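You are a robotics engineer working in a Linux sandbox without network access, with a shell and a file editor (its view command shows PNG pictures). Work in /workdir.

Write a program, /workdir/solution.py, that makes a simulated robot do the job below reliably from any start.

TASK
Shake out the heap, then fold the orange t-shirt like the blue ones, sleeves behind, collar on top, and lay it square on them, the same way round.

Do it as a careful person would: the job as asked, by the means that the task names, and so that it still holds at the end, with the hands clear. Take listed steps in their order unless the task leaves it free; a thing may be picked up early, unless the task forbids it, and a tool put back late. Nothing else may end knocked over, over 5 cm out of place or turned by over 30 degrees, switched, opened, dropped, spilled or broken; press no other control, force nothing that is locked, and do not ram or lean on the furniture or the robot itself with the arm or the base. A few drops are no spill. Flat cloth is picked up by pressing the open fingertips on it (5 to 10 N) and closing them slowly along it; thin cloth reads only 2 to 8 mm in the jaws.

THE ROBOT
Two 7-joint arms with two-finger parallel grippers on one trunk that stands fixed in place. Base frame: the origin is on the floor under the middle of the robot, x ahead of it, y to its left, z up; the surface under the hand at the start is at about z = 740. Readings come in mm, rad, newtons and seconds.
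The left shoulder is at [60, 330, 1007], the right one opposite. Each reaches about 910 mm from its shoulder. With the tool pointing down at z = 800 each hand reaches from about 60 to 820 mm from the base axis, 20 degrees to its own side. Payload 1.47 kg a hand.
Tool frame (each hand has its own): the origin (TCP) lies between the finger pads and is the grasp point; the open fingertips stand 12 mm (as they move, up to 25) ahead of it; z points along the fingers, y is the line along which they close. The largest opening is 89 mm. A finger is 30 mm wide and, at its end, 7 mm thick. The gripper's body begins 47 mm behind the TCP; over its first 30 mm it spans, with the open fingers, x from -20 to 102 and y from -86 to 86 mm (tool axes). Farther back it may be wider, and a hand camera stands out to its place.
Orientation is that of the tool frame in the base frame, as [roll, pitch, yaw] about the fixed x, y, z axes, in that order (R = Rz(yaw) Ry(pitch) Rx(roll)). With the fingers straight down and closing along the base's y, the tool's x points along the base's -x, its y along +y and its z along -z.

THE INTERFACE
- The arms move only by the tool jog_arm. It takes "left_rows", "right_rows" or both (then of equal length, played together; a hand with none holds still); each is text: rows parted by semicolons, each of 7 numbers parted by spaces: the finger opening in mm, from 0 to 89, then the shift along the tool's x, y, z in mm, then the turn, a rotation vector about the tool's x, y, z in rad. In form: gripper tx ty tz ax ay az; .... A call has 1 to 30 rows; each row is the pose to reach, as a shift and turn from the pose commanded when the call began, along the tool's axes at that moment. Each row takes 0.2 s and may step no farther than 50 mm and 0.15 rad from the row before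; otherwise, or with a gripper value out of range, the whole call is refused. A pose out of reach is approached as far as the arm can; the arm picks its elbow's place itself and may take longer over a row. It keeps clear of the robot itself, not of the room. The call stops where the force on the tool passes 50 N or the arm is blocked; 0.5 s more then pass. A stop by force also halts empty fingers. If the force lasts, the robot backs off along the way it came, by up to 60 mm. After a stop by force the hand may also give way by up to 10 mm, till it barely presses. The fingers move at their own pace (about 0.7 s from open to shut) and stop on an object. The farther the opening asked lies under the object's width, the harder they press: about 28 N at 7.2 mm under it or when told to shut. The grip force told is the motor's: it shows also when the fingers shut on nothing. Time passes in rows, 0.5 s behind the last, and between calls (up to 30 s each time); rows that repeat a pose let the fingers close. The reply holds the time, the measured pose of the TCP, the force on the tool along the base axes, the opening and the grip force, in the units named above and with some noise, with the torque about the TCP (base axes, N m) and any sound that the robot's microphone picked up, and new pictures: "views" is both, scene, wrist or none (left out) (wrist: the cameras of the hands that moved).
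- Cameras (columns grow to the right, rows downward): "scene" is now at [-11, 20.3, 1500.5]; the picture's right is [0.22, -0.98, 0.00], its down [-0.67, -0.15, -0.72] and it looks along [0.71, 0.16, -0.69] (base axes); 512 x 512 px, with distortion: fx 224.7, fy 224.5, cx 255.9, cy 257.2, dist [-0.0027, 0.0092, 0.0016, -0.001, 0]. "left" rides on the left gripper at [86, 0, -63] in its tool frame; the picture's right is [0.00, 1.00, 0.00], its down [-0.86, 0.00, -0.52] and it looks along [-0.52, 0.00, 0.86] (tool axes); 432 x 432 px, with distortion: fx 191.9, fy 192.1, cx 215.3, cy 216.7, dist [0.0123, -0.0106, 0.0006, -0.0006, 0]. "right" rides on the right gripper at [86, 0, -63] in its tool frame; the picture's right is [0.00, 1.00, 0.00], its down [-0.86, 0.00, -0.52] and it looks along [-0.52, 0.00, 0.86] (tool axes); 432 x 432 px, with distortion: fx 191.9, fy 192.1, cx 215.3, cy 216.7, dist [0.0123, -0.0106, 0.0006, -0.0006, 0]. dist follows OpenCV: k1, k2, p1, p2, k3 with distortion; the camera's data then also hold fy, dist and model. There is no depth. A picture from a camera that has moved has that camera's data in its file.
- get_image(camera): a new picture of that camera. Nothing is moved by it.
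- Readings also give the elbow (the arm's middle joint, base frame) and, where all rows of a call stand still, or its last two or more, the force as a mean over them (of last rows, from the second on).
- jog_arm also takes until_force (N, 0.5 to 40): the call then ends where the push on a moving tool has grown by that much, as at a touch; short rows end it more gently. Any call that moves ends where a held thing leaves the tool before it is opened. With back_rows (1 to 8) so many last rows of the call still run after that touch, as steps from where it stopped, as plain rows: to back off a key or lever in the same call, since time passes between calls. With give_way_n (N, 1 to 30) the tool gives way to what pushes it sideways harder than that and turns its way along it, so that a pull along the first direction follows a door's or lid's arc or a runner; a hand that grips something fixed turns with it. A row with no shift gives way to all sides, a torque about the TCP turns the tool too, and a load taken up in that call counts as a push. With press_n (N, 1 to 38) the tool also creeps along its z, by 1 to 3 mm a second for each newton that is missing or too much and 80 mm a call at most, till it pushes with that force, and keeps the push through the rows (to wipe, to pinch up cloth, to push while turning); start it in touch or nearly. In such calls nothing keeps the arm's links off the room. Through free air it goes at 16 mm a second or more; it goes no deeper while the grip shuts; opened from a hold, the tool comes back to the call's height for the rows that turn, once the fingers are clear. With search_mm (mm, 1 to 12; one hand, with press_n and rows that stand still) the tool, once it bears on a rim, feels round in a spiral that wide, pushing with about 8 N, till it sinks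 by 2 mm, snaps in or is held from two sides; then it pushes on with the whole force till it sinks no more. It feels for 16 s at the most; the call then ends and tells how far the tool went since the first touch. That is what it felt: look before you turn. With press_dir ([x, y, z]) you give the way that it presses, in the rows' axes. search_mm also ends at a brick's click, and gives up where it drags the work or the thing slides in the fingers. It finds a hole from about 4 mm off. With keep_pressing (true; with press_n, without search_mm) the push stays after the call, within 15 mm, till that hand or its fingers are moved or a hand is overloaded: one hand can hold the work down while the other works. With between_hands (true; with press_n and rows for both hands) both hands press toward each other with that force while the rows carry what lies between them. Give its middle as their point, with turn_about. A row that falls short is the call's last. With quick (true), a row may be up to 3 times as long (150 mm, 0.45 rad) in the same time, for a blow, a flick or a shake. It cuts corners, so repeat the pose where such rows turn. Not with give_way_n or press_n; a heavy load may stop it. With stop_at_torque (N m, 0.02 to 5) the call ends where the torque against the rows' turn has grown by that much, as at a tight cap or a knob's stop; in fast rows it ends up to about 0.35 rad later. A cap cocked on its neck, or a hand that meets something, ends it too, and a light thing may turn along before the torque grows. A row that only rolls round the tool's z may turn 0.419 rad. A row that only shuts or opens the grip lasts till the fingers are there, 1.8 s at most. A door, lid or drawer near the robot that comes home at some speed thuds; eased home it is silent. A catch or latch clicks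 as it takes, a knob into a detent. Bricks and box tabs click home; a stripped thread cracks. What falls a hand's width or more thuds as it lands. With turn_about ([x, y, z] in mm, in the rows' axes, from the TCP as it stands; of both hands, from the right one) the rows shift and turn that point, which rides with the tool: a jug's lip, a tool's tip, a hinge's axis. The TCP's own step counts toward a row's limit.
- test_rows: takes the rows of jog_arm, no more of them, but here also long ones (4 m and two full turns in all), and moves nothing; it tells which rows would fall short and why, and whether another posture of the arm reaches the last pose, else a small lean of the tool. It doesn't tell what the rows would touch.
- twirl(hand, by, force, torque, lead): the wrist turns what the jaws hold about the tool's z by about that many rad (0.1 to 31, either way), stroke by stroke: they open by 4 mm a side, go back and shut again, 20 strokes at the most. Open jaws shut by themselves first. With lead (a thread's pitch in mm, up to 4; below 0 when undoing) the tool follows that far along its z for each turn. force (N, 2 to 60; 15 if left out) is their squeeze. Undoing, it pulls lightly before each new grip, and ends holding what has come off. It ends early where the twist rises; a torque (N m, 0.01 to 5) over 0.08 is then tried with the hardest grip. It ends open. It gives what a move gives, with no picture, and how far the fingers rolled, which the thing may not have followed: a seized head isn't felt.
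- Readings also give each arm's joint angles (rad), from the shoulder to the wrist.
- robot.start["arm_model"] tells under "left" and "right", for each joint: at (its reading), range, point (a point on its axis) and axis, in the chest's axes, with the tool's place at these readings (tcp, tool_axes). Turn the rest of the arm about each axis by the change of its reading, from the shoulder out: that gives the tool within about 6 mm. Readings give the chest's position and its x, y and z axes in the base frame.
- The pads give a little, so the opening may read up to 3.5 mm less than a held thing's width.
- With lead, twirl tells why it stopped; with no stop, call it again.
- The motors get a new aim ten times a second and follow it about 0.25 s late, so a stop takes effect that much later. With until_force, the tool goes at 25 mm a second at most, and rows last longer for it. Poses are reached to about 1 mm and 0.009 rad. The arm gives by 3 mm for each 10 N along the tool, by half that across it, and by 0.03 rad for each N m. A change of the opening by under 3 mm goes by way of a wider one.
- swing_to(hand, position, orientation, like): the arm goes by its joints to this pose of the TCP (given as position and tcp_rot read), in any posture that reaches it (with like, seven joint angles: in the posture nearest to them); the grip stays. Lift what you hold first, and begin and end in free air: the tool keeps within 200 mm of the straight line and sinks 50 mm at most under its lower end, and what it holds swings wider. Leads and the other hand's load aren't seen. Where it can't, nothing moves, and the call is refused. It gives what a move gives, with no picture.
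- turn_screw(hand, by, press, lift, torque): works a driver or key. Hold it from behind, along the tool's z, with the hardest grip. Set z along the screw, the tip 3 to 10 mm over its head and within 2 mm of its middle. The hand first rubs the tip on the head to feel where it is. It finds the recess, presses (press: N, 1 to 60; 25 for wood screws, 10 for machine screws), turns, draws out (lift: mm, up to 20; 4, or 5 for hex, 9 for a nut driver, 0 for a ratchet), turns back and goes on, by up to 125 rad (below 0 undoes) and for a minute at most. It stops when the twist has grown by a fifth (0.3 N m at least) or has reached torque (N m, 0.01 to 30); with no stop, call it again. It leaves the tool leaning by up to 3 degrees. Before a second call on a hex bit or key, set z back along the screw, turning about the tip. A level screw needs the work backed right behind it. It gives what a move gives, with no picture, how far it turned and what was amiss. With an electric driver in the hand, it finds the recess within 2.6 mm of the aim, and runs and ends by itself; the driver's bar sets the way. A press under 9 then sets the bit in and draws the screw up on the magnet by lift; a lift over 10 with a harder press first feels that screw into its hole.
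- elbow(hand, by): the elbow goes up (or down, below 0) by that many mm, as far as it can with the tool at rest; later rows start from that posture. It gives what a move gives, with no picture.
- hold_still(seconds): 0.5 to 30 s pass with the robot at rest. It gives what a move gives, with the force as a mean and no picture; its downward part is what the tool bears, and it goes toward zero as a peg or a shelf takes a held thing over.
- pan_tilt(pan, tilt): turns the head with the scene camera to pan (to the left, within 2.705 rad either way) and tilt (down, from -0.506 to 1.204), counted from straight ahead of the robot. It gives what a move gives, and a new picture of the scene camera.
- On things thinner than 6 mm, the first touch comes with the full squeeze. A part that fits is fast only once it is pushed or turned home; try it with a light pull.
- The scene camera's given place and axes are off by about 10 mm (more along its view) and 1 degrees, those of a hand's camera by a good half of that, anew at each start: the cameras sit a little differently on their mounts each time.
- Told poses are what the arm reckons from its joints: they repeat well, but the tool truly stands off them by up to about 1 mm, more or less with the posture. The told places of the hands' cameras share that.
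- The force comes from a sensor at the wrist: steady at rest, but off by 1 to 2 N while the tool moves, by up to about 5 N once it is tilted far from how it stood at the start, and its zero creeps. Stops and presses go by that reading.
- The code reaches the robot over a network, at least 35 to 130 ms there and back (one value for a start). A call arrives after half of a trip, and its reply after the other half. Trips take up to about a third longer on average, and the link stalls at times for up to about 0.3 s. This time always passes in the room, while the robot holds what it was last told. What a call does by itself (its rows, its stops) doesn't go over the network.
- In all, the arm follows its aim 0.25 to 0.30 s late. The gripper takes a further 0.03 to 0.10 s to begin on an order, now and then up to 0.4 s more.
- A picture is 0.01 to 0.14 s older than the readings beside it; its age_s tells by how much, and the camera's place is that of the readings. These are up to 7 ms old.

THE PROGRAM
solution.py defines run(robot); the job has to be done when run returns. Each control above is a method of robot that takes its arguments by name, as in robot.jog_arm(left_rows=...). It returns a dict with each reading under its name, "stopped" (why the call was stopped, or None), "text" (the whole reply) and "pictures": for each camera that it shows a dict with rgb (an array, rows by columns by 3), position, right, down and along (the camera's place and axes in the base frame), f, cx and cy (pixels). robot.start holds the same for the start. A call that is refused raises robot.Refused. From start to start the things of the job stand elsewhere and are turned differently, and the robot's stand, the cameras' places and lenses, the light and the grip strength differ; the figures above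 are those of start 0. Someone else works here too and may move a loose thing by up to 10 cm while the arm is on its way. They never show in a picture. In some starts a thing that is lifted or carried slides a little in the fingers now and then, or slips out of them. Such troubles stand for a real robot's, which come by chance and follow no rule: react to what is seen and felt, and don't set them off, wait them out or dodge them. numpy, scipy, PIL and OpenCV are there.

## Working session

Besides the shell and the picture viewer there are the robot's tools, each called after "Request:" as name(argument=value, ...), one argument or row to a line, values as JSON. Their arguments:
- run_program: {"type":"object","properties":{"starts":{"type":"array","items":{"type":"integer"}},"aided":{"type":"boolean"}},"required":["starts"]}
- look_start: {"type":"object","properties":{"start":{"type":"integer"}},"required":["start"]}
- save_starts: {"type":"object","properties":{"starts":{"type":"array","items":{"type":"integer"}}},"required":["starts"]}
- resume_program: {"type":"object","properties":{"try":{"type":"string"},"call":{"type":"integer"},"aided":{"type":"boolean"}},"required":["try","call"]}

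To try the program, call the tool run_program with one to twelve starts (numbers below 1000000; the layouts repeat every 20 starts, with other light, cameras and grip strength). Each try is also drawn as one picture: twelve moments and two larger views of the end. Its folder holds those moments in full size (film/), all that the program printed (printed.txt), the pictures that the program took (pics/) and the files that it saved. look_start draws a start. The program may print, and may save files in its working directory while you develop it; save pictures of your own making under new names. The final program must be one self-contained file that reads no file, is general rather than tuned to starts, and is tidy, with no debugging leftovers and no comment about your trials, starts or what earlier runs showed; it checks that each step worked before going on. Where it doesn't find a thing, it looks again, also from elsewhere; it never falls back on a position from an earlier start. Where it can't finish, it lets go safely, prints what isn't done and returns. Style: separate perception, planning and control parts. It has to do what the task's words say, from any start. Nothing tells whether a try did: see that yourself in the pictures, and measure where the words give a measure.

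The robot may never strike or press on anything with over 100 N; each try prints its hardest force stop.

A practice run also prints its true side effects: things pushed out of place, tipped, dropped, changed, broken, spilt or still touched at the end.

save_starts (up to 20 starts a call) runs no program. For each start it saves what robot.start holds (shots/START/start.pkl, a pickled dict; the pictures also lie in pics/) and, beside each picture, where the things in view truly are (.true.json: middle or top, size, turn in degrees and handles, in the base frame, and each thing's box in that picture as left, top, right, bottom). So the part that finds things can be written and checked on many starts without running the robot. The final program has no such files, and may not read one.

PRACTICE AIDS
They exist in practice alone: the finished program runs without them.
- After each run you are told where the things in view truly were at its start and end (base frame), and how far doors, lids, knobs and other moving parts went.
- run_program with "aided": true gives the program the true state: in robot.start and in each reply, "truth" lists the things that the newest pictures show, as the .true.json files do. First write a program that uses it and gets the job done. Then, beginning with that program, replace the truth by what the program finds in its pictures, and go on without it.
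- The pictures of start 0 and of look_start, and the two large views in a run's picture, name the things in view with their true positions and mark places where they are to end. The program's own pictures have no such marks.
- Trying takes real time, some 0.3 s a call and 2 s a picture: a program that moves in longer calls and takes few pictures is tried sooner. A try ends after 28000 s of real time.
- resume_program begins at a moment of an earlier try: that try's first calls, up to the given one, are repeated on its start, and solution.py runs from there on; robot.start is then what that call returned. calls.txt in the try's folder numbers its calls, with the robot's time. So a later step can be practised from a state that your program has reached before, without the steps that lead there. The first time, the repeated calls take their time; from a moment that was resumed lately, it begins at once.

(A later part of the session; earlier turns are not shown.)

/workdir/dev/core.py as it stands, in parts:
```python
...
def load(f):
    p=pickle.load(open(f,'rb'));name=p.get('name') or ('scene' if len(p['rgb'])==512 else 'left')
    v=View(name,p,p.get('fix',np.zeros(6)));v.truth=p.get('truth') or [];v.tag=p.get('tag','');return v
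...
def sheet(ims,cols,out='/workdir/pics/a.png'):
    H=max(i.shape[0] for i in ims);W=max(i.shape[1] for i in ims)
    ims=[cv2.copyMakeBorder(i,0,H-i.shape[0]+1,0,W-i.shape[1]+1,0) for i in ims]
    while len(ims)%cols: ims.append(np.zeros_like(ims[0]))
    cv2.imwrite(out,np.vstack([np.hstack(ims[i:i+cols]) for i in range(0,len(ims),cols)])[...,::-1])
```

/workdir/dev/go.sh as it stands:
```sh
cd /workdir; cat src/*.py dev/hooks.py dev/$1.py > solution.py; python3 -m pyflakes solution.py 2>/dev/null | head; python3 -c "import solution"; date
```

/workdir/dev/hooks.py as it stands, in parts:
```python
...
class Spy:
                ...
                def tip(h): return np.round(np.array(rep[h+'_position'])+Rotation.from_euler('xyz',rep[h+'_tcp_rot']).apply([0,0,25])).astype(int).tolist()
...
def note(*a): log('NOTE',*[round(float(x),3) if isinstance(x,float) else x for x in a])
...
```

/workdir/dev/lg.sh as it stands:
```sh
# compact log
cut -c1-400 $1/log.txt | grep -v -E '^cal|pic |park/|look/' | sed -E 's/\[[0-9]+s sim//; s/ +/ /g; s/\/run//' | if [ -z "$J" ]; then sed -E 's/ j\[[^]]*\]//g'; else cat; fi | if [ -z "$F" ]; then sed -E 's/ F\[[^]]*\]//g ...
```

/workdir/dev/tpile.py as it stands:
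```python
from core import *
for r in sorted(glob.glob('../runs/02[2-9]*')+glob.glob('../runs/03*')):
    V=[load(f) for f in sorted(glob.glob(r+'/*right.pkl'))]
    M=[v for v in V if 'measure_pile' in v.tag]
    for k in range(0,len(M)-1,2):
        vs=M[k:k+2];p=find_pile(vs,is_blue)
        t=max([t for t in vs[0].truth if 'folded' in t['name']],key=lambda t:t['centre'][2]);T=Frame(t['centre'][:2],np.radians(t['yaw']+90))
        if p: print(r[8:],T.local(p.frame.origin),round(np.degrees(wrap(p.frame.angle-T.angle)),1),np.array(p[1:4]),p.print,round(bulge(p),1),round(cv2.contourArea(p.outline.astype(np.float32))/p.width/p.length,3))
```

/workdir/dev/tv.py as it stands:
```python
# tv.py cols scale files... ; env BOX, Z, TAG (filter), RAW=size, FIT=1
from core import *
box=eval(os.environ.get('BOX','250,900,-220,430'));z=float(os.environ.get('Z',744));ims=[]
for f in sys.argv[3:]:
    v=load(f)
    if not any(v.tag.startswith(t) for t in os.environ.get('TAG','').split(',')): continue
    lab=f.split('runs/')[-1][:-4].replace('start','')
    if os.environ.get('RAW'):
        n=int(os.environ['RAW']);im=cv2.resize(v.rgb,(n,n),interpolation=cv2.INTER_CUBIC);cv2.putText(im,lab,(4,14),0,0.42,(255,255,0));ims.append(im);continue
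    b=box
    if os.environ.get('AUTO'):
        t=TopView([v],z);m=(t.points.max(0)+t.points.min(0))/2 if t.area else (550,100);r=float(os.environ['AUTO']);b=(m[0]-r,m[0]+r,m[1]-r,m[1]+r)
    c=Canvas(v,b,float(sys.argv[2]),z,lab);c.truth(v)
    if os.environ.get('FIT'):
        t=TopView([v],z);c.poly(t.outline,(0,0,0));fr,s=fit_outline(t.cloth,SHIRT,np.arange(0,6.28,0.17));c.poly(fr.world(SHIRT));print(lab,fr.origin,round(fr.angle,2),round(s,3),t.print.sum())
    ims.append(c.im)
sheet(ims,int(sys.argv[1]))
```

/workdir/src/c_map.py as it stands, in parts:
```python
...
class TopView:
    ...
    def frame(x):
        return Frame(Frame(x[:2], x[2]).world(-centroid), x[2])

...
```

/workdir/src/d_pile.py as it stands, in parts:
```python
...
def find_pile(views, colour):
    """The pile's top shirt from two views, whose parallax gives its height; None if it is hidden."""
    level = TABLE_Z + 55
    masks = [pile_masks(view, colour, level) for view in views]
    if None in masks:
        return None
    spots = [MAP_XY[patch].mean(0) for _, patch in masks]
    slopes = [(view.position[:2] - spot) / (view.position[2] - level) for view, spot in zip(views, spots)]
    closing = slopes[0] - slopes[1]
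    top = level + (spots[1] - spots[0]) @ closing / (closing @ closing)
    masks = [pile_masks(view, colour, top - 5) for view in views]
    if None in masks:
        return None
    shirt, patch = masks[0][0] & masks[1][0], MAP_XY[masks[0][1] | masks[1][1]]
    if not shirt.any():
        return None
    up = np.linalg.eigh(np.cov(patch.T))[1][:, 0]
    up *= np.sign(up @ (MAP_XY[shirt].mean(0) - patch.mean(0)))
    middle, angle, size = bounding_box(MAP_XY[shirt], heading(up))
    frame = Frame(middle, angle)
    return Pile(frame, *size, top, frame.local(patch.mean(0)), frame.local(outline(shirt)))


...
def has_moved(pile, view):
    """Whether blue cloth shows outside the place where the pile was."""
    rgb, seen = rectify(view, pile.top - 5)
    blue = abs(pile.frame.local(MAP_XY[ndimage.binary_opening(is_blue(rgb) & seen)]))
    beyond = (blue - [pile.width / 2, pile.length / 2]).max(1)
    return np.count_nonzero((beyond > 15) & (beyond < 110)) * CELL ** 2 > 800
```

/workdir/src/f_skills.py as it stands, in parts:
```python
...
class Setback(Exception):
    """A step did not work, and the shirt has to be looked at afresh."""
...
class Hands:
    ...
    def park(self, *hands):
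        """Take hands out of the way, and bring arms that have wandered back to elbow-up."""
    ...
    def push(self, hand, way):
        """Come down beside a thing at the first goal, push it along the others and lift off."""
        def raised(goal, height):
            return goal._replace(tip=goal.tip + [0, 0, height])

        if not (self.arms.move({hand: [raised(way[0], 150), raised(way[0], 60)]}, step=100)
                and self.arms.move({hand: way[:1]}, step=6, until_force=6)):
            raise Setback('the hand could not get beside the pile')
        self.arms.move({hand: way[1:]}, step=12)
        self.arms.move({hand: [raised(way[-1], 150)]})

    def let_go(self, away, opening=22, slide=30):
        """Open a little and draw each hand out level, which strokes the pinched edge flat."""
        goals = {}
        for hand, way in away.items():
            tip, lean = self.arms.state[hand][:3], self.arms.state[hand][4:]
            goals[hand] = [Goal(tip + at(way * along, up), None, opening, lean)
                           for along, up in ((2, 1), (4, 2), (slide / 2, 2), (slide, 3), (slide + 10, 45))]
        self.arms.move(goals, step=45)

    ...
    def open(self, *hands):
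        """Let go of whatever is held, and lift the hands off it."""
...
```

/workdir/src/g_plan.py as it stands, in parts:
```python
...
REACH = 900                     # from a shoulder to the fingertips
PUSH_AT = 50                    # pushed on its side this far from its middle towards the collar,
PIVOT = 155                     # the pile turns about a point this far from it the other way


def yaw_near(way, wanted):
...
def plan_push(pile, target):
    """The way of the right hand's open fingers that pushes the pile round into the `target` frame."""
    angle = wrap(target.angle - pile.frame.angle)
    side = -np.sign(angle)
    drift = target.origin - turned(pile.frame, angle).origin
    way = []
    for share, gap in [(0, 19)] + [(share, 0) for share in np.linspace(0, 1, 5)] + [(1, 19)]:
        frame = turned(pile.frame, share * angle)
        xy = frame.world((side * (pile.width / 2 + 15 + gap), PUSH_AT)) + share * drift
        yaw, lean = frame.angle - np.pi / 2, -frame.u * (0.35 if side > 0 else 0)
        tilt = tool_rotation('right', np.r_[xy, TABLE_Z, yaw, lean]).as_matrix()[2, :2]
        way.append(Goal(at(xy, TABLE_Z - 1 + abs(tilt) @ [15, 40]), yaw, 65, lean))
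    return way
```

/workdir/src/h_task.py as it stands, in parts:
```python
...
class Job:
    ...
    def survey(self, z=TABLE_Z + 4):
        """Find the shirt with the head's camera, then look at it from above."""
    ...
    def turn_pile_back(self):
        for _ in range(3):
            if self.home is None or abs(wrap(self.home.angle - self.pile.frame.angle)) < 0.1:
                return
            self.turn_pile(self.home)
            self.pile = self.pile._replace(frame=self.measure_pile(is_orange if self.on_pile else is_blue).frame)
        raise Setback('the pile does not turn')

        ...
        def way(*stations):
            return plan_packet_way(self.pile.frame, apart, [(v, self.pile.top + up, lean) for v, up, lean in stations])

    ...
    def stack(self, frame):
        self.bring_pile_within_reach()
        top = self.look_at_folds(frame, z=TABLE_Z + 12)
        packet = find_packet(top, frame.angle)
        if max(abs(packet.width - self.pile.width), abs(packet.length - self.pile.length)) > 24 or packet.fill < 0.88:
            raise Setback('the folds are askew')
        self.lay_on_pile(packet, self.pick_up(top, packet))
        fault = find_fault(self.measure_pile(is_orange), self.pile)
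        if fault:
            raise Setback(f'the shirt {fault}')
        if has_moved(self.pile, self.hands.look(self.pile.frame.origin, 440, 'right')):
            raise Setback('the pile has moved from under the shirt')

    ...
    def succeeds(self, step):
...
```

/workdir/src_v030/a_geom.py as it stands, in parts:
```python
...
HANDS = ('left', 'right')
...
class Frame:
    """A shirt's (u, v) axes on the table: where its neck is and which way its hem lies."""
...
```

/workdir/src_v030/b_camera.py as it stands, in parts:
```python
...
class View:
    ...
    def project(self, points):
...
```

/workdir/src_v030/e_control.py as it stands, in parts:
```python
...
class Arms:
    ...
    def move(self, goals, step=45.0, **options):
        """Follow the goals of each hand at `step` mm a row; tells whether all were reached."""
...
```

```bash
cd /workdir; for s in 144 149 151; do F=1 J=1 sh dev/lg.sh runs/031_start$s | grep -E 'push|NOTE'; done
```

```text
NOTE find_pile [ 644.1 -478.2] -0.358 [212. 234.9 774.7] [ 6. -36.5] bulge 4.518 fill 0.903
NOTE plan_pile_turn [ 637.7 -354.8] 0.462 0.82
11 12.0] push/turn_pile/bring_pile_within_reach r:[644, -630, 805] w64.4 F[0.3, -0.4, 2.6] j[-0.4 0.8 -0.1 1.3 0.1 1.1 -1.7]
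12 13.1] push/turn_pile/bring_pile_within_reach l:[400, 400, 1050] w39.6 F[0.3, -0.1, 0.0] j[ 0. -0.5 -0.2 2.2 -0.1 1.4 -0.1] r:[644, -627, 801] w64.4 F[-0.1, 0.1, 0.0] j[-0.4 0.8 -0.1 1.3 0.1 1. -1.7]
13 16.9] push/turn_pile/bring_pile_within_reach r:[643, -627, 740] w64.4 F[-0.1, 0.0, 0.2] j[-0.4 0.9 -0.1 1.3 0.1 0.9 -1.7]
14 22.3] push/turn_pile/bring_pile_within_reach r:[747, -457, 740] w64.4 F[0.3, 0.1, -0.1] j[-0.2 1.1 0.1 1. -0.1 1.1 -2.2]
15 23.7] push/turn_pile/bring_pile_within_reach r:[746, -458, 889] w64.4 F[0.2, -0.1, -0.2] j[-0.3 0.9 0.1 0.9 -0.1 1.3 -2.2]
NOTE find_pile [ 629.6 -357.9] 0.389 [212.2 233. 775.9] [ 4.9 -36.3] bulge 5.901 fill 0.902
NOTE plan_pile_turn None
NOTE turned [('folded club t-shirt', [634.0, -356.0, 771.0], -66.0), ('folded club t-shirt', [640.0, -354.0, 750.0], -69.0)]
23 32.8] push/turn_pile/turn_pile_back r:[626, -208, 808] w64.7 F[-0.2, 1.3, 2.0] j[ 0.1 0.5 0.3 1.8 -0.7 1. -1.2]
24 35.8] push/turn_pile/turn_pile_back r:[624, -209, 745] w64.7 F[-0.5, -0.2, 0.5] j[ 0.1 0.6 0.3 1.8 -0.7 0.8 -1.1]
25 40.5] push/turn_pile/turn_pile_back r:[741, -366, 745] w65.3 F[-0.2, 0.0, 0.4] j[ 0. 1.2 0.1 0.8 -0.5 1.3 -1. ]
26 42.0] push/turn_pile/turn_pile_back r:[741, -365, 895] w64.7 F[-0.6, -0.2, -0.2] j[ 0. 0.9 0.1 0.8 -0.4 1.5 -1. ]
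NOTE find_pile [ 649.2 -482.7] -0.222 [220.7 234.8 774.5] [ 2. -36.5] bulge 9.832 fill 0.887
34 50.0] push/turn_pile/turn_pile_back r:[732, -356, 810] w64.7 F[-0.1, 0.6, 1.7] j[ 0. 1. 0.2 1. -0.5 1.3 -1.1]
35 51.1] push/turn_pile/turn_pile_back l:[400, 400, 1050] w39.6 F[0.0, -0.5, 0.1] j[ 0. -0.5 -0.2 2.2 -0.1 1.4 -0.1] r:[730, -357, 805] w64.7 F[-0.4, -0.1, 0.3] j[ 0. 1. 0.2 1. -0.5 1.3 -1.1]
36 54.1] push/turn_pile/turn_pile_back r:[730, -358, 745] w64.7 F[-0.4, 0.0, 0.2] j[ 0. 1.1 0.1 1. -0.5 1.2 -1.1]
37 56.5] push/turn_pile/turn_pile_back r:[742, -365, 747] w64.7 F[-0.2, 0.0, 0.3] j[ 0. 1.1 0.1 0.8 -0.5 1.3 -1. ]
38 57.9] push/turn_pile/turn_pile_back r:[741, -364, 895] w64.7 F[-0.3, 0.3, -0.3] j[ 0. 0.9 0.1 0.8 -0.4 1.5 -1. ]
NOTE find_pile [ 645.1 -490. ] -0.274 [220.3 234.7 775. ] [ 2.1 -36.5] bulge 8.868 fill 0.887
NOTE back [('folded club t-shirt', [649.0, -493.0, 771.0], -105.0), ('folded club t-shirt', [659.0, -490.0, 750.0], -101.0)]
NOTE find_pile [ 626.1 -395.9] -0.273 [211.6 234.1 776.3] [ 5.5 -37.2] bulge 4.906 fill 0.9
NOTE plan_pile_turn [ 626.4 -313.2] 0.267 0.54
11 14.0] push/turn_pile/bring_pile_within_reach r:[640, -547, 806] w64.8 F[1.1, -0.2, 2.2] j[-0.3 0.6 -0.1 1.5 0. 0.9 -1.7]
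12 15.1] push/turn_pile/bring_pile_within_reach l:[400, 400, 1050] w40.0 F[-0.1, 0.0, -0.1] j[-0.1 -0.5 -0.1 2.2 -0. 1.4 -0.2] r:[637, -545, 800] w64.5 F[-0.2, -0.1, 0.1] j[-0.3 0.6 -0.1 1.6 0. 0.9 -1.7]
13 18.1] push/turn_pile/bring_pile_within_reach r:[638, -545, 740] w64.5 F[0.0, -0.2, 0.1] j[-0.3 0.7 -0.1 1.6 0. 0.8 -1.7]
14 21.9] push/turn_pile/bring_pile_within_reach r:[713, -436, 740] w64.5 F[0.2, -0.1, 0.2] j[-0.2 0.9 0.1 1.3 -0.1 0.9 -2. ]
15 23.4] push/turn_pile/bring_pile_within_reach r:[712, -436, 891] w64.8 F[0.0, -0.3, 0.2] j[-0.2 0.7 0.1 1.2 -0.1 1.3 -2. ]
NOTE find_pile [ 620.9 -314.1] 0.221 [212.4 234. 774.4] [ 4.3 -37.1] bulge 6.59 fill 0.9
NOTE plan_pile_turn None
NOTE turned [('folded club t-shirt', [623.0, -313.0, 771.0], -76.0), ('folded club t-shirt', [631.0, -307.0, 750.0], -78.0)]
23 34.2] push/turn_pile/turn_pile_back r:[640, -167, 807] w64.8 F[-0.5, -0.1, 0.0] j[ 0.1 0.7 0.4 1.5 -0.7 1.1 -1. ]
24 38.0] push/turn_pile/turn_pile_back r:[641, -167, 744] w64.8 F[-0.1, -0.2, 0.3] j[ 0.1 0.8 0.4 1.5 -0.7 1. -1. ]
25 41.9] push/turn_pile/turn_pile_back r:[713, -276, 745] w65.1 F[-0.6, -0.2, 2.3] j[ 0.1 1.1 0.3 1. -0.6 1.3 -0.9]
26 43.3] push/turn_pile/turn_pile_back r:[713, -275, 894] w64.8 F[-0.4, -0.2, -0.4] j[ 0.1 0.9 0.3 0.8 -0.5 1.6 -1. ]
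NOTE find_pile [ 631.6 -401.1] -0.139 [217.4 233.7 776.1] [ 3.1 -36.9] bulge 7.534 fill 0.892
34 50.4] push/turn_pile/turn_pile_back r:[704, -269, 810] w64.8 F[0.0, -0.3, 2.2] j[-0. 0.9 0.4 1.1 -0.7 1.3 -0.9]
35 51.5] push/turn_pile/turn_pile_back l:[400, 400, 1050] w40.0 F[-0.1, 0.2, 0.0] j[-0.1 -0.4 -0.1 2.2 -0. 1.4 -0.2] r:[702, -270, 805] w64.8 F[-0.5, -0.1, 0.3] j[-0. 0.9 0.4 1.2 -0.7 1.3 -0.9]
36 54.5] push/turn_pile/turn_pile_back r:[701, -270, 745] w64.8 F[-0.4, -0.1, 0.6] j[-0. 1. 0.4 1.2 -0.7 1.2 -0.9]
37 56.7] push/turn_pile/turn_pile_back r:[713, -275, 745] w64.8 F[-0.3, 0.1, 0.2] j[ 0. 1.1 0.3 1. -0.6 1.3 -0.9]
38 58.9] push/turn_pile/turn_pile_back r:[713, -275, 894] w64.8 F[-0.3, 0.3, 0.3] j[ 0.1 0.9 0.3 0.9 -0.6 1.6 -1. ]
NOTE find_pile [ 628.2 -407.7] -0.196 [217.7 233.8 775.8] [ 2.4 -37. ] bulge 9.139 fill 0.888
NOTE back [('folded club t-shirt', [631.0, -410.0, 771.0], -100.0), ('folded club t-shirt', [641.0, -404.0, 750.0], -97.0)]
NOTE find_pile [ 496.7 -373.7] -0.445 [212.2 235.5 776.1] [ 5.8 -37. ] bulge 4.484 fill 0.902
NOTE plan_pile_turn [ 509.6 -332.5] -0.165 0.28
10 11.1] push/turn_pile/bring_pile_within_reach r:[481, -521, 798] w64.8 F[-0.3, -0.2, 0.3] j[ 1.7 -0.4 -2.1 2.2 -0.5 0.8 -1.2]
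11 14.9] push/turn_pile/bring_pile_within_reach r:[481, -522, 739] w64.8 F[-0.2, -0.3, -0.4] j[ 1.8 -0.6 -2.2 2.2 -0.7 0.7 -1. ]
12 17.9] push/turn_pile/bring_pile_within_reach r:[535, -479, 739] w64.8 F[0.0, 0.1, 0.0] j[ 2. -0.7 -2.2 2.1 -0.8 0.8 -1.2]
13 19.2] push/turn_pile/bring_pile_within_reach r:[535, -480, 888] w64.8 F[-0.2, -0.1, -0.2] j[ 1.7 -0.4 -1.9 2. -0.4 1. -1.4]
NOTE find_pile [ 505.7 -332.5] -0.183 [213.5 235.5 774.7] [ 5.7 -36.9] bulge 6.921 fill 0.898
NOTE plan_pile_turn None
NOTE turned [('folded club t-shirt', [507.0, -332.0, 771.0], -99.0), ('folded club t-shirt', [513.0, -342.0, 750.0], -101.0)]
22 30.4] push/turn_pile/turn_pile_back r:[581, -204, 806] w64.8 F[-0.1, 0.2, -0.5] j[ 0.1 0.6 0.4 1.7 -0.5 1.2 -0.7]
23 34.1] push/turn_pile/turn_pile_back r:[580, -204, 744] w64.8 F[-0.4, 0.2, 0.2] j[ 0.1 0.7 0.3 1.7 -0.6 1.1 -0.6]
24 37.3] push/turn_pile/turn_pile_back r:[602, -270, 744] w64.8 F[0.0, 0.0, -0.1] j[-0. 0.7 0.3 1.6 -0.5 1.1 -0.6]
25 39.4] push/turn_pile/turn_pile_back r:[602, -269, 893] w64.8 F[-0.2, 0.0, -0.1] j[-0. 0.5 0.3 1.5 -0.4 1.4 -0.7]
NOTE find_pile [ 496.2 -373.7] -0.366 [212.4 235.4 775.9] [ 6.5 -36.8] bulge 4.472 fill 0.904
NOTE back [('folded club t-shirt', [498.0, -373.0, 771.0], -110.0), ('folded club t-shirt', [509.0, -372.0, 750.0], -109.0)]
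```

View /workdir/runs/031_start144/film.png

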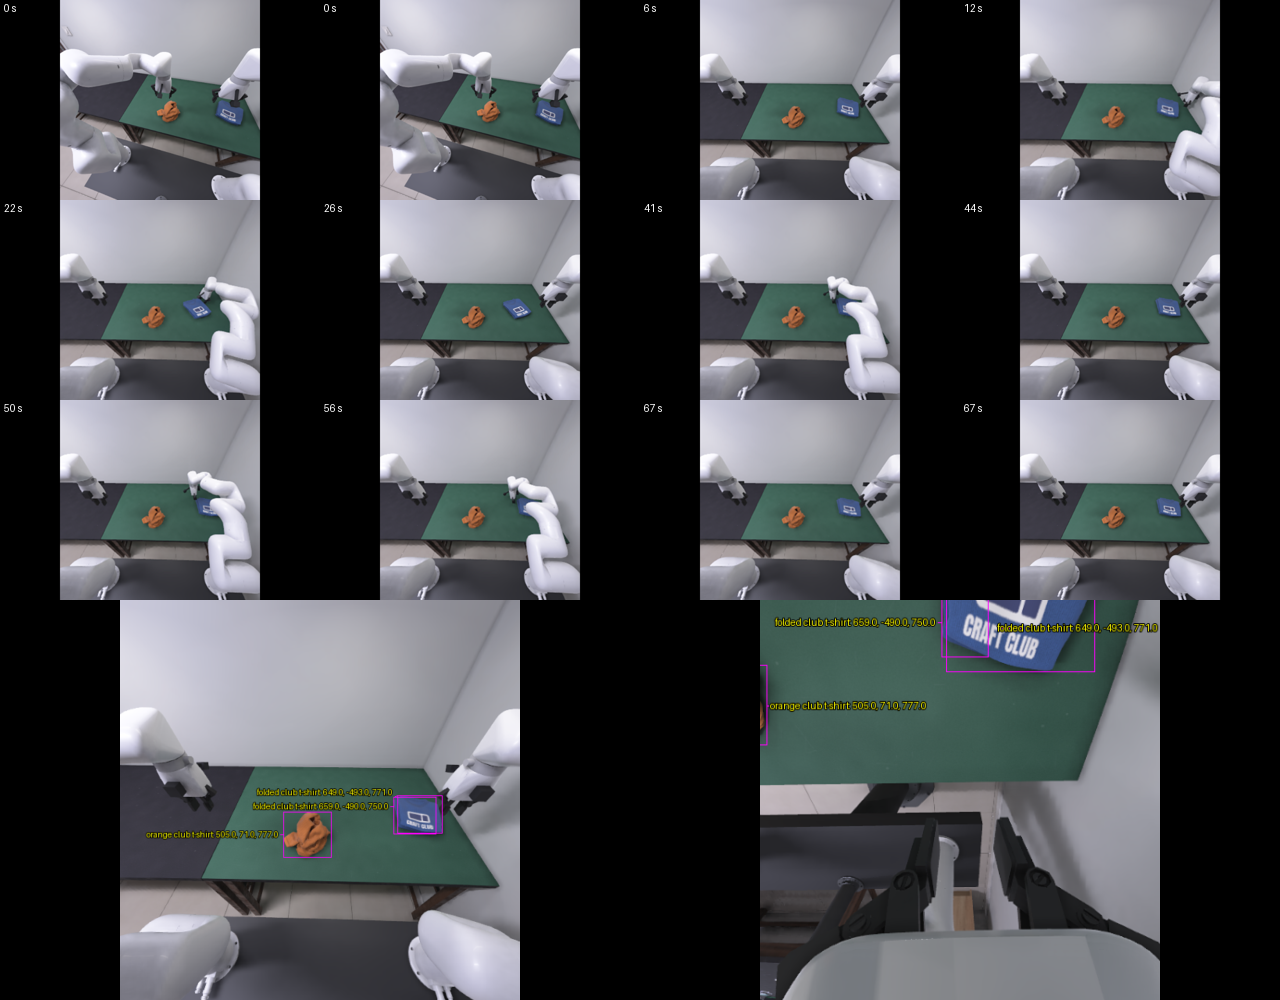

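```bash
cd /workdir && python3 - <<'EOF'
p='src/g_plan.py';s=open(p).read()
s=s.replace("yaw, lean = frame.angle - np.pi / 2, -frame.u * (0.35 if side > 0 else 0)","yaw, lean = frame.angle - side * TAPER - np.pi / 2, -frame.u * (0.3 if side > 0 else 0)")
s=s.replace("TABLE_Z - 1 + abs(tilt)","TABLE_Z - 4 + abs(tilt)")
s=s.replace("PIVOT = 155 ","TAPER = 0.07                    # the pile's sides close in towards its collar\nPIVOT = 155 ")
s=s.replace("""PUSH_AT = 50                    # pushed on its side this far from its middle towards the collar,
TAPER = 0.07                    # the pile's sides close in towards its collar
PIVOT = 155                     # the pile turns about a point this far from it the other way
""","""PUSH_AT = 50                    # pushed on its side this far from its middle towards the collar,
PIVOT = 155                     # the pile turns about a point this far from it the other way
TAPER = 0.07                    # the pile's sides close in towards its collar
""")
open(p,'w').write(s)
p='src/h_task.py';s=open(p).read()
s=s.replace("self.pile.frame.angle)) < 0.1:","self.pile.frame.angle)) < 0.17:")
open(p,'w').write(s)
EOF
cat > dev/e27.py <<'EOF'
def run(robot):
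    job=Job(robot)
    def truth(tag):
        note(tag,[{k:v for k,v in t.items() if k!='box'} for t in job.hands.robot.truth if 'shirt' in t['name']])
    job.succeeds(lambda:job.stack(Frame((411.7,56.4),0.06)));truth('laid')
    job.succeeds(job.turn_pile_back);truth('back')
    job.succeeds(job.fetch_from_pile)
    job.survey();truth('fetched')
    job.hands.park(*HANDS)
EOF
sh dev/go.sh e27
```

```text
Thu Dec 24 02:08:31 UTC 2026
```

Request:
resume_program(
  try="022_start140",
  call=108,
  aided=true,
)

```text
start 140: the program ran to its end; ended at 246 s after 53 calls; force stops 0; side effects: none; picture: runs/032_start140/film.png
truly, at the start (base frame, mm): orange club t-shirt middle [505.0, 71.0, 777.0], its own corners (two of the hem, then the upper outer ends) [[517.0, 3.0, 742.0], [487.0, 48.0, 742.0], [495.0, 181.0, 741.0], [568.0, 57.0, 745.0]], the middle of its top edge [512.0, 107.0, 797.0], 16% lying open; folded club t-shirt middle [642.0, -403.0, 771.0], turned -92.0 degrees; folded club t-shirt middle [648.0, -403.0, 750.0], turned -93.0 degrees
truly, at the end (base frame, mm): orange club t-shirt middle [551.0, 98.0, 778.0], its own corners (two of the hem, then the upper outer ends) [[456.0, 76.0, 765.0], [503.0, 95.0, 753.0], [511.0, 88.0, 802.0], [544.0, 85.0, 834.0]], the middle of its top edge [448.0, 66.0, 742.0], 18% lying open; folded club t-shirt middle [627.0, -401.0, 771.0], turned -93.0 degrees; folded club t-shirt middle [633.0, -405.0, 750.0], turned -95.0 degrees
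Setback: the folds are askew.
```

```bash
cd /workdir; F=1 sh dev/lg.sh runs/032_start140; cd dev; AUTO=170 Z=752 TAG=look/look_at python3 tv.py 2 0.8 ../runs/032_start140/*.pkl
```

```text
3 166.4] spot/measure_pile/bring_pile_within_reach l:[398, 400, 1048] w40.5 F[0.0, -0.3, 0.1] r:[400, -400, 1051] w40.0 F[0.0, 0.1, 0.1]
NOTE find_pile [ 639.9 -403.5] -0.066 [213.8 235.8 776.1] [ 5. -37.] bulge 4.314 fill 0.9
NOTE plan_pile_turn [ 629.6 -336.6] 0.374 0.44
10 172.7] push/turn_pile/bring_pile_within_reach r:[682, -551, 803] w64.8 F[0.3, 0.0, 2.9]
11 173.8] push/turn_pile/bring_pile_within_reach l:[398, 400, 1048] w40.5 F[-0.2, -0.1, 0.1] r:[680, -548, 797] w64.8 F[-0.2, 0.2, 0.2]
12 176.8] push/turn_pile/bring_pile_within_reach r:[680, -548, 737] w64.8 F[-0.1, 0.2, 0.2]
13 180.5] push/turn_pile/bring_pile_within_reach r:[727, -450, 737] w64.8 F[-0.1, 0.2, 0.1]
14 182.3] push/turn_pile/bring_pile_within_reach r:[728, -450, 887] w64.8 F[-0.3, 0.1, -0.3]
NOTE find_pile [ 619.9 -347.1] 0.431 [214.3 235.1 774.9] [ 4.4 -37.5] bulge 6.143 fill 0.9
NOTE plan_pile_turn None
NOTE find_packet [406.5 56.5] 0.06 227.988 266.039 0.924
NOTE PRINT Setback: the folds are askew.
25 194.6] open/put_down l:[439, 63, 1009] w40.0 F[-0.2, 0.1, 0.1] r:[400, -400, 1051] w39.6 F[-0.1, -0.1, 0.1]
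NOTE laid [{'name': 'orange club t-shirt', 'centre': [544.0, 66.0, 753.0], 'corners': [[417.0, 163.0, 752.0], [433.0, -55.0, 751.0], [671.0, -22.0, 750.0], [653.0, 174.0, 755.0]], 'top_z': 791.0, 'own_corners': [[441.0, 131.0, 748
27 198.5] push/turn_pile/turn_pile_back r:[608, -196, 806] w64.8 F[0.8, 0.1, 0.8]
28 201.5] push/turn_pile/turn_pile_back r:[606, -199, 741] w64.8 F[1.3, -0.3, 0.1]
29 205.3] push/turn_pile/turn_pile_back r:[699, -267, 742] w64.8 F[0.5, -0.5, -0.2]
30 206.8] push/turn_pile/turn_pile_back r:[700, -266, 893] w64.8 F[0.9, -0.4, 0.5]
NOTE find_pile [ 625.4 -401.7] -0.086 [214. 235.8 775.9] [ 4.9 -37.1] bulge 6.856 fill 0.897
NOTE back [{'name': 'orange club t-shirt', 'centre': [544.0, 66.0, 753.0], 'corners': [[417.0, 163.0, 752.0], [433.0, -55.0, 751.0], [671.0, -22.0, 750.0], [653.0, 174.0, 755.0]], 'top_z': 791.0, 'own_corners': [[441.0, 131.0, 748
42 219.4] pinch_from_above/fetch_from_pile l:[524, 65, 866] w49.6 F[0.1, -0.3, 0.0]
43 225.2] pinch_from_above/fetch_from_pile l:[524, 64, 747] w49.6 F[-0.7, -0.1, 2.2] stopped in row 21 (left hand): the force on the tool changed by as much as was asked; the commanded pose now lies on the row's line, as far 
44 228.4] pinch_from_above/fetch_from_pile l:[524, 63, 748] w7.7 F[0.3, 0.2, 7.0]
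45 232.4] fetch_from_pile l:[522, 67, 1286] w7.7 F[-0.4, 0.5, -0.5]
46 233.6] open/put_down/fetch_from_pile r:[400, -401, 1051] w39.6 F[-0.2, 0.1, 0.0]
47 237.4] put_down/fetch_from_pile l:[549, 102, 838] w7.7 F[-0.2, -0.1, -0.1]
48 239.0] open/put_down/fetch_from_pile l:[548, 102, 897] w39.6 F[0.2, 0.1, -0.8]
NOTE fetched [{'name': 'orange club t-shirt', 'centre': [551.0, 98.0, 778.0], 'corners': [[422.0, 124.0, 742.0], [485.0, 22.0, 741.0], [618.0, 27.0, 748.0], [641.0, 172.0, 741.0]], 'top_z': 858.0, 'own_corners': [[456.0, 76.0, 765
```

View /workdir/pics/a.png

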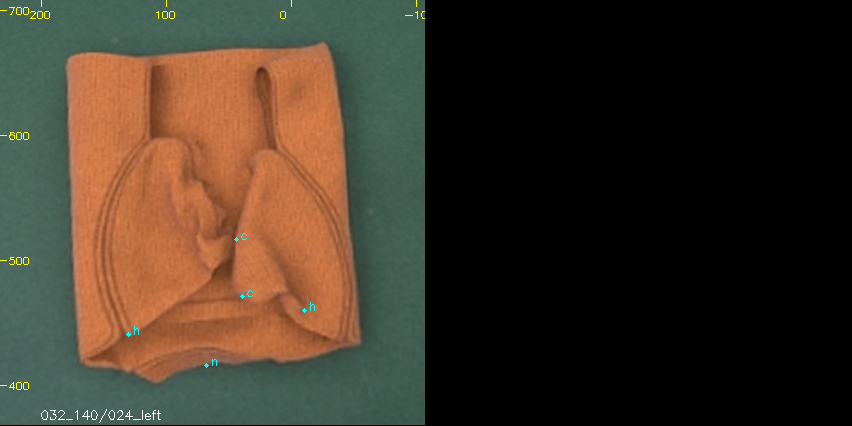

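```bash
cd /workdir && sed -i 's/masks = \[pile_masks(view, colour, top - 5) for view in views\]/masks = [pile_masks(view, colour, top - 14) for view in views]/; s/rectify(view, pile.top - 5)/rectify(view, pile.top - 14)/' src/d_pile.py && sed -i 's/abs(packet.length - self.pile.length)) > 24 or/abs(packet.length - self.pile.length)) > 35 or/' src/h_task.py && sh dev/go.sh e27 && cd dev && python3 tpile.py | head -20; grep -h 'NOTE laid' ../runs/032_start140/log.txt
```

```text
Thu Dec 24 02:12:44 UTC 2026
022_start140 [-0.3 -2.2] -0.2 [214.3 240.1 776.5] [  8.1 -37.6] 4.1 0.902
022_start142 [ 1.1 -2.9] -1.8 [212.6 236.2 775.8] [  5.3 -37.7] 6.9 0.897
022_start147 [ 0.8 -3.5] -1.5 [213.2 238.6 775.5] [  6.2 -37.8] 6.6 0.898
022_start151 [-0.2 -0.5] -1.1 [216.2 239.4 775.6] [  4.7 -36.8] 5.9 0.902
023_start147 [ 0.2 -3.1] -1.9 [214.6 238.2 776.1] [  4.  -37.4] 6.8 0.899
024_start147 [ 0.8 -3. ] -2.5 [214.7 237.8 776.9] [  2.8 -37.7] 8.1 0.897
025_start147 [-0.  -3.2] -1.5 [213.7 238.  776.8] [  4.3 -37.3] 6.2 0.902
026_start147 [ 0.4 -3.2] -1.8 [214.5 237.7 776.7] [  3.7 -37.4] 7.0 0.899
029_start140 [-0.  -1.9] -1.0 [215.6 239.1 778.3] [  4.7 -37.1] 5.4 0.904
030_start147 [ 0.4 -3. ] -1.9 [215.1 238.1 776.5] [  3.6 -37.5] 7.4 0.898
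031_start142 [ 0.9 -2.4] -1.5 [214.9 237.3 773.7] [  3.8 -37.6] 6.7 0.9
031_start142 [-0.3 -2.5] -1.5 [214.7 238.9 770.9] [  3.9 -37.9] 8.6 0.897
031_start142 [-0.2 -2.2] -1.4 [215.5 238.1 772.4] [  3.1 -37.7] 5.3 0.903
031_start144 [-1.6 -2.8] -1.9 [215.3 240.1 774.7] [  4.9 -37.7] 6.3 0.898
031_start144 [ 0.3 -3.8] -2.3 [215.3 237.9 775.9] [  3.8 -37.3] 8.7 0.898
031_start144 [ 4.  -3.4] -1.1 [226.8 239.8 774.5] [ -0.3 -37.3] 10.2 0.887
031_start144 [ 3.9 -2.8] -1.4 [226.  240.4 775. ] [ -0.4 -37.8] 9.8 0.884
031_start149 [-0.9 -1.8] -1.6 [214.3 238.5 776.3] [  5.2 -37.8] 5.9 0.9
031_start149 [-0.5 -1.7] -1.1 [214.5 239.3 774.4] [  4.5 -37.8] 8.1 0.898
031_start149 [ 3.5 -1.4] -1.5 [223.  238.7 776.1] [  0.1 -37.8] 8.1 0.889
NOTE laid [{'name': 'orange club t-shirt', 'centre': [544.0, 66.0, 753.0], 'corners': [[417.0, 163.0, 752.0], [433.0, -55.0, 751.0], [671.0, -22.0, 750.0], [653.0, 174.0, 755.0]], 'top_z': 791.0, 'own_corners': [[441.0, 131.0, 748.0], [460.0, -10.0, 756.0], [471.0, 39.0, 755.0], [517.0, 44.0, 760.0]], 'lies_open': 0.3, 'neck': [416.0, 68.0, 742.0]}, {'name': 'folded club t-shirt', 'centre': [621.0, -347.0, 771.0], 'size': [215.0, 244.0, 21.0], 'yaw': -64.0, 'tilt': 0, 'foot_top_z': [761.0, 781.0]}, {'name': 'folded club t-shirt', 'centre': [628.0, -345.0, 750.0], 'size': [215.0, 244.0, 21.0], 'yaw': -67.0, 'tilt': 0, 'foot_top_z': [738.0, 762.0]}]
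```

Request:
resume_program(
  try="022_start140",
  call=108,
  aided=true,
)

```text
start 140: the program ran to its end; ended at 274 s after 70 calls; force stops 0; side effects: tee pile was pushed out of place; picture: runs/033_start140/film.png
truly, at the start (base frame, mm): orange club t-shirt middle [505.0, 71.0, 777.0], its own corners (two of the hem, then the upper outer ends) [[517.0, 3.0, 742.0], [487.0, 48.0, 742.0], [495.0, 181.0, 741.0], [568.0, 57.0, 745.0]], the middle of its top edge [512.0, 107.0, 797.0], 16% lying open; folded club t-shirt middle [642.0, -403.0, 771.0], turned -92.0 degrees; folded club t-shirt middle [648.0, -403.0, 750.0], turned -93.0 degrees
truly, at the end (base frame, mm): orange club t-shirt middle [528.0, 100.0, 777.0], its own corners (two of the hem, then the upper outer ends) [[582.0, 166.0, 746.0], [589.0, 85.0, 757.0], [598.0, 82.0, 741.0], [489.0, 139.0, 743.0]], the middle of its top edge [601.0, 129.0, 758.0], 17% lying open; folded club t-shirt middle [622.0, -349.0, 771.0], turned -65.0 degrees; folded club t-shirt middle [629.0, -346.0, 750.0], turned -67.0 degrees
Setback: the hand could not get beside the pile.
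```

```bash
cd /workdir; F=1 J=1 sh dev/lg.sh runs/033_start140 | tail -42; grep -h 'NOTE laid' runs/033_start140/log.txt; cd dev; AUTO=170 Z=790 TAG=look python3 tv.py 3 0.7 ../runs/033_start140/0[45]*right.pkl
```

```text
3 167.1] spot/measure_pile/bring_pile_within_reach l:[398, 400, 1048] w40.5 F[0.1, -0.2, 0.2] j[-0.1 -0.5 -0.1 2.2 -0. 1.4 -0.2] r:[401, -400, 1052] w40.0 F[0.0, 0.1, 0.1] j[-0.2 -0.4 0. 2.1 -0. 1.4 -0.2]
NOTE find_pile [ 640.4 -403. ] -0.05 [215. 238.1 780.2] [ 5. -37.3] bulge 5.027 fill 0.902
NOTE plan_pile_turn [ 630.1 -339.2] 0.37 0.42
10 174.0] push/turn_pile/bring_pile_within_reach r:[685, -549, 803] w64.8 F[0.2, -0.2, 2.4] j[-0.3 0.8 0. 1.3 -0. 1.1 -1.9]
11 175.1] push/turn_pile/bring_pile_within_reach l:[398, 400, 1048] w40.5 F[-0.1, -0.4, 0.1] j[-0.1 -0.5 -0.1 2.2 -0. 1.4 -0.2] r:[683, -548, 798] w64.8 F[0.0, 0.0, 0.1] j[-0.3 0.8 0. 1.3 -0. 1.1 -1.9]
12 178.1] push/turn_pile/bring_pile_within_reach r:[683, -548, 738] w64.8 F[0.0, 0.2, 0.4] j[-0.3 0.9 0. 1.3 -0. 0.9 -1.9]
13 181.9] push/turn_pile/bring_pile_within_reach r:[728, -454, 737] w64.8 F[0.1, 0.3, 0.2] j[-0.3 1. 0.1 1.2 -0.1 1. -2.1]
14 183.3] push/turn_pile/bring_pile_within_reach r:[728, -453, 886] w64.8 F[0.0, -0.4, -1.2] j[-0.3 0.8 0.1 1. -0.1 1.3 -2.1]
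NOTE find_pile [ 621.3 -349.6] 0.417 [215.3 239.5 777.4] [ 4.1 -37.3] bulge 6.937 fill 0.901
NOTE plan_pile_turn None
NOTE find_packet [406.4 55.4] 0.06 228.228 265.926 0.923
26 196.3] pinch_once/pinch/pick_up r:[670, -7, 807] w54.7 F[-0.5, 0.6, 0.1] j[ 0.3 1. 0.3 0.9 -0.1 1.3 2. ]
28 197.7] pinch_once/pinch/pick_up r:[665, -8, 751] w54.7 F[-0.6, 0.7, 0.4] j[ 0.3 1.1 0.3 0.9 -0.1 1.2 2. ]
29 200.0] pinch_once/pinch/pick_up r:[640, -8, 747] w7.1 F[1.2, 1.0, 5.6] j[ 0.3 1.1 0.2 0.9 -0.1 1.3 2. ]
30 201.4] pick_up/stack r:[639, -9, 752] w6.8 F[-2.0, -0.4, 6.9] j[0. 0.8 0.5 1.5 0.1 0.7 1.7]
31 203.0] pick_up/stack l:[663, 222, 901] w50.0 F[0.2, 0.3, 1.1] j[ 0.1 0.5 0.1 1.4 -0. 1.2 -1.3]
32 204.0] pinch_once/pinch/pick_up l:[661, 151, 809] w55.3 F[0.7, -0.3, 1.4] j[ 0.2 1. 0.1 0.9 0. 1.5 -1.2]
34 205.3] pinch_once/pinch/pick_up l:[652, 150, 750] w55.3 F[0.0, -0.7, -0.1] j[ 0.2 1.1 0.1 0.9 0. 1.5 -1.2]
35 207.6] pinch_once/pinch/pick_up l:[626, 147, 749] w7.7 F[1.8, -1.2, 6.3] j[ 0.2 1. 0.1 1.1 0. 1.4 -1.2]
36 211.2] pick_up/stack l:[443, 140, 1045] w7.1 F[-0.3, -0.8, -0.8] j[-0. -0.3 0.3 2.1 0.3 1.3 -1.3] r:[450, -19, 1043] w6.5 F[-0.8, 0.8, -0.6] j[ 0.1 -0.1 0.4 1.9 0.3 1.2 2. ]
37 216.0] lay_on_pile/stack l:[761, -199, 1007] w6.8 F[-0.3, -0.5, -0.5] j[ 0.4 1. 0.4 0.9 -0.2 0.4 -0.6] r:[823, -346, 1006] w6.5 F[0.0, 0.2, 0.6] j[-0.2 0.8 0.3 0.9 0.1 1.1 1. ]
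38 220.2] lay_on_pile/stack l:[493, -318, 801] w6.8 F[0.2, 0.0, 1.1] j[ 1. 1.1 0.1 0.9 -0.4 0.9 0.1] r:[556, -464, 799] w6.8 F[-0.1, 1.0, 1.8] j[-0.7 0.4 0.3 2.1 0.4 0.8 0.4]
39 222.6] let_go/lay_on_pile/stack l:[448, -337, 844] w29.9 F[-0.3, 0.0, 0.3] j[ 1.1 1. 0.1 0.9 -0.4 1. 0.1] r:[511, -483, 843] w29.6 F[-0.8, 0.3, 0.5] j[-0.7 0.2 0.2 2.2 0.4 0.9 0.4]
40 224.1] open/lay_on_pile/stack l:[448, -336, 894] w40.0 F[-0.1, 0.2, -2.0] j[ 1.1 0.9 0.1 0.9 -0.4 1. 0.1] r:[510, -484, 896] w39.6 F[-0.9, 0.2, 0.0] j[-0.7 0.1 0.2 2.1 0.4 1. 0.4]
41 225.1] open/lay_on_pile/stack l:[448, -337, 897] w40.0 F[-0.4, 0.4, 0.2] j[ 1.1 0.9 0.1 0.9 -0.4 1. 0.1] r:[511, -483, 897] w39.6 F[-0.9, 0.3, 0.4] j[-0.7 0.1 0.2 2.1 0.4 1. 0.4]
NOTE find_pile [ 615. -352.8] 0.417 [220.9 251.5 817.5] [ 13.3 -21.5] bulge 9.066 fill 0.86
NOTE find_fault None edges [ -3.6 -13.1] [2.2 2.4] 0.0
NOTE has_moved False
NOTE laid [{'name': 'orange club t-shirt', 'centre': [599.0, -356.0, 795.0], 'corners': [[461.0, -309.0, 794.0], [539.0, -490.0, 798.0], [746.0, -416.0, 784.0], [653.0, -214.0, 788.0]], 'top_z': 823.0, 'own_corners': [[657.0, -281
52 237.0] push/turn_pile/turn_pile_back r:[607, -200, 797] w64.8 F[0.9, -0.5, -0.1] j[-0.2 0.6 0.6 1.8 -0.8 1. -1.1]
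53 240.3] push/turn_pile/turn_pile_back r:[607, -200, 740] w64.8 F[1.1, -0.6, 0.9] j[-0.1 0.7 0.5 1.8 -0.9 0.9 -1. ] stopped in row 10 (right hand): the force on the tool changed by as much as was asked; the commanded pose now lie
NOTE PRINT Setback: the hand could not get beside the pile.
54 243.1] open/put_down l:[399, 401, 1047] w40.0 F[0.0, 0.0, 0.1] j[ 0.3 -0.5 -0.4 2.2 -0.2 1.4 -0. ] r:[607, -200, 901] w40.0 F[1.0, -0.3, 0.0] j[-0.2 0.4 0.7 1.8 -0.6 1.1 -1.2]
NOTE back [{'name': 'orange club t-shirt', 'centre': [599.0, -356.0, 795.0], 'corners': [[461.0, -309.0, 794.0], [539.0, -490.0, 798.0], [746.0, -416.0, 784.0], [653.0, -214.0, 788.0]], 'top_z': 823.0, 'own_corners': [[657.0, -281
59 248.2] pinch_from_above/fetch_from_pile r:[628, -345, 868] w50.0 F[0.4, 0.7, 1.8] j[-0.5 0.4 0.5 1.7 -0.3 1. 0.2]
60 252.4] pinch_from_above/fetch_from_pile r:[628, -345, 787] w50.0 F[-0.3, 0.0, 2.7] j[-0.5 0.6 0.5 1.8 -0.4 0.8 0.2] stopped in row 15 (right hand): the force on the tool changed by as much as was asked; the commanded pose now l
61 256.2] pinch_from_above/fetch_from_pile r:[629, -347, 787] w4.1 F[-1.4, -1.6, 7.1] j[-0.5 0.6 0.5 1.8 -0.4 0.8 0.2]
62 259.2] fetch_from_pile r:[629, -345, 1287] w4.1 F[1.2, -1.2, -0.3] j[-0.4 0.2 0.5 0.9 -0.2 1.6 0.1]
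63 260.4] open/put_down/fetch_from_pile l:[399, 402, 1047] w40.0 F[-0.3, -0.3, 0.1] j[ 0.3 -0.5 -0.4 2.2 -0.2 1.4 -0. ]
64 265.4] put_down/fetch_from_pile r:[548, 101, 838] w4.1 F[-0.2, 0.1, -0.3] j[ 0.3 0.8 0.6 1.3 -0.5 1.2 1. ]
65 267.6] open/put_down/fetch_from_pile r:[548, 101, 897] w40.0 F[-0.3, 0.0, 0.1] j[ 0.3 0.8 0.7 1.2 -0.5 1.3 1. ]
NOTE fetched [{'name': 'orange club t-shirt', 'centre': [528.0, 100.0, 777.0], 'corners': [[408.0, 125.0, 741.0], [470.0, 29.0, 772.0], [624.0, 24.0, 757.0], [579.0, 186.0, 744.0]], 'top_z': 862.0, 'own_corners': [[582.0, 166.0, 7
NOTE laid [{'name': 'orange club t-shirt', 'centre': [599.0, -356.0, 795.0], 'corners': [[461.0, -309.0, 794.0], [539.0, -490.0, 798.0], [746.0, -416.0, 784.0], [653.0, -214.0, 788.0]], 'top_z': 823.0, 'own_corners': [[657.0, -281.0, 783.0], [703.0, -370.0, 783.0], [649.0, -357.0, 784.0], [589.0, -351.0, 783.0]], 'lies_open': 0.3, 'neck': [723.0, -285.0, 783.0]}, {'name': 'folded club t-shirt', 'centre': [629.0, -346.0, 750.0], 'size': [215.0, 244.0, 21.0], 'yaw': -67.0, 'tilt': 0, 'foot_top_z': [738.0, 762.0]}]
```

View /workdir/pics/a.png

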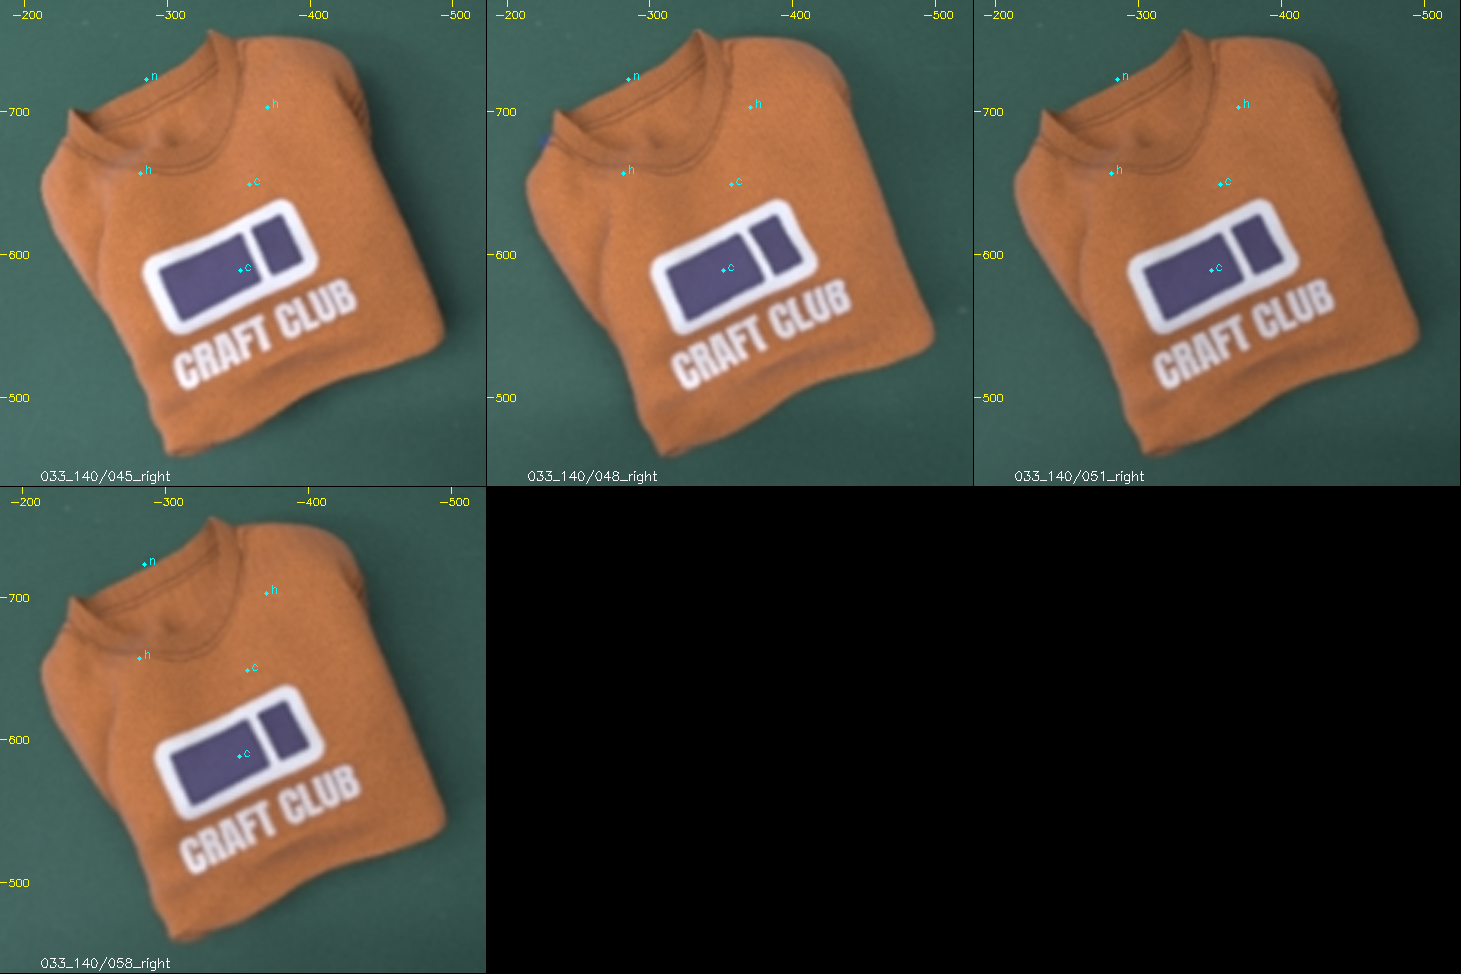

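```bash
cd /workdir && python3 - <<'EOF'
p='src/f_skills.py';s=open(p).read()
a=s.index("        if not (self.arms.move({hand: [raised(way[0], 150)");b=s.index("    def let_go(")
s=s[:a]+'''        if self.arms.move({hand: [raised(way[0], 150), raised(way[0], 60)]}, step=100):
            self.arms.move({hand: way[:1]}, step=6, until_force=6)
        short = self.arms.state[hand][2] - way[0].tip[2]
        if short > 9:
            raise Setback('the hand could not get beside the pile')
        self.arms.move({hand: [raised(goal, short + 1) for goal in way[1:]]}, step=12)
        self.arms.move({hand: [raised(way[-1], 150)]})

'''+s[b:]
open(p,'w').write(s)
EOF
ls runs/033_start140/film runs/033_start140/*scene.pkl; cd dev; python3 - <<'EOF'
from core import *
import glob
ims=[]
for f in sorted(glob.glob('../runs/033_start140/0[45]*scene.pkl'))[:1]:
    v=load(f);p=v.project([610,-350,790]).astype(int);ims.append(cv2.resize(v.rgb[p[1]-55:p[1]+55,p[0]-55:p[0]+55],(660,660),interpolation=cv2.INTER_CUBIC))
for f in sorted(glob.glob('../runs/033_start140/045_right.pkl')):
    v=load(f);p=v.project([610,-350,790]).astype(int);ims.append(cv2.resize(v.rgb[p[1]-110:p[1]+110,p[0]-110:p[0]+110],(660,660),interpolation=cv2.INTER_CUBIC))
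sheet(ims,2)
EOF
```

```text
runs/033_start140/004_scene.pkl
runs/033_start140/016_scene.pkl
runs/033_start140/043_scene.pkl
runs/033_start140/056_scene.pkl
runs/033_start140/067_scene.pkl

runs/033_start140/film:
00_161s.png
01_163s.png
02_167s.png
03_178s.png
04_185s.png
05_196s.png
06_220s.png
07_228s.png
08_240s.png
09_245s.png
10_270s.png
11_274s.png
```

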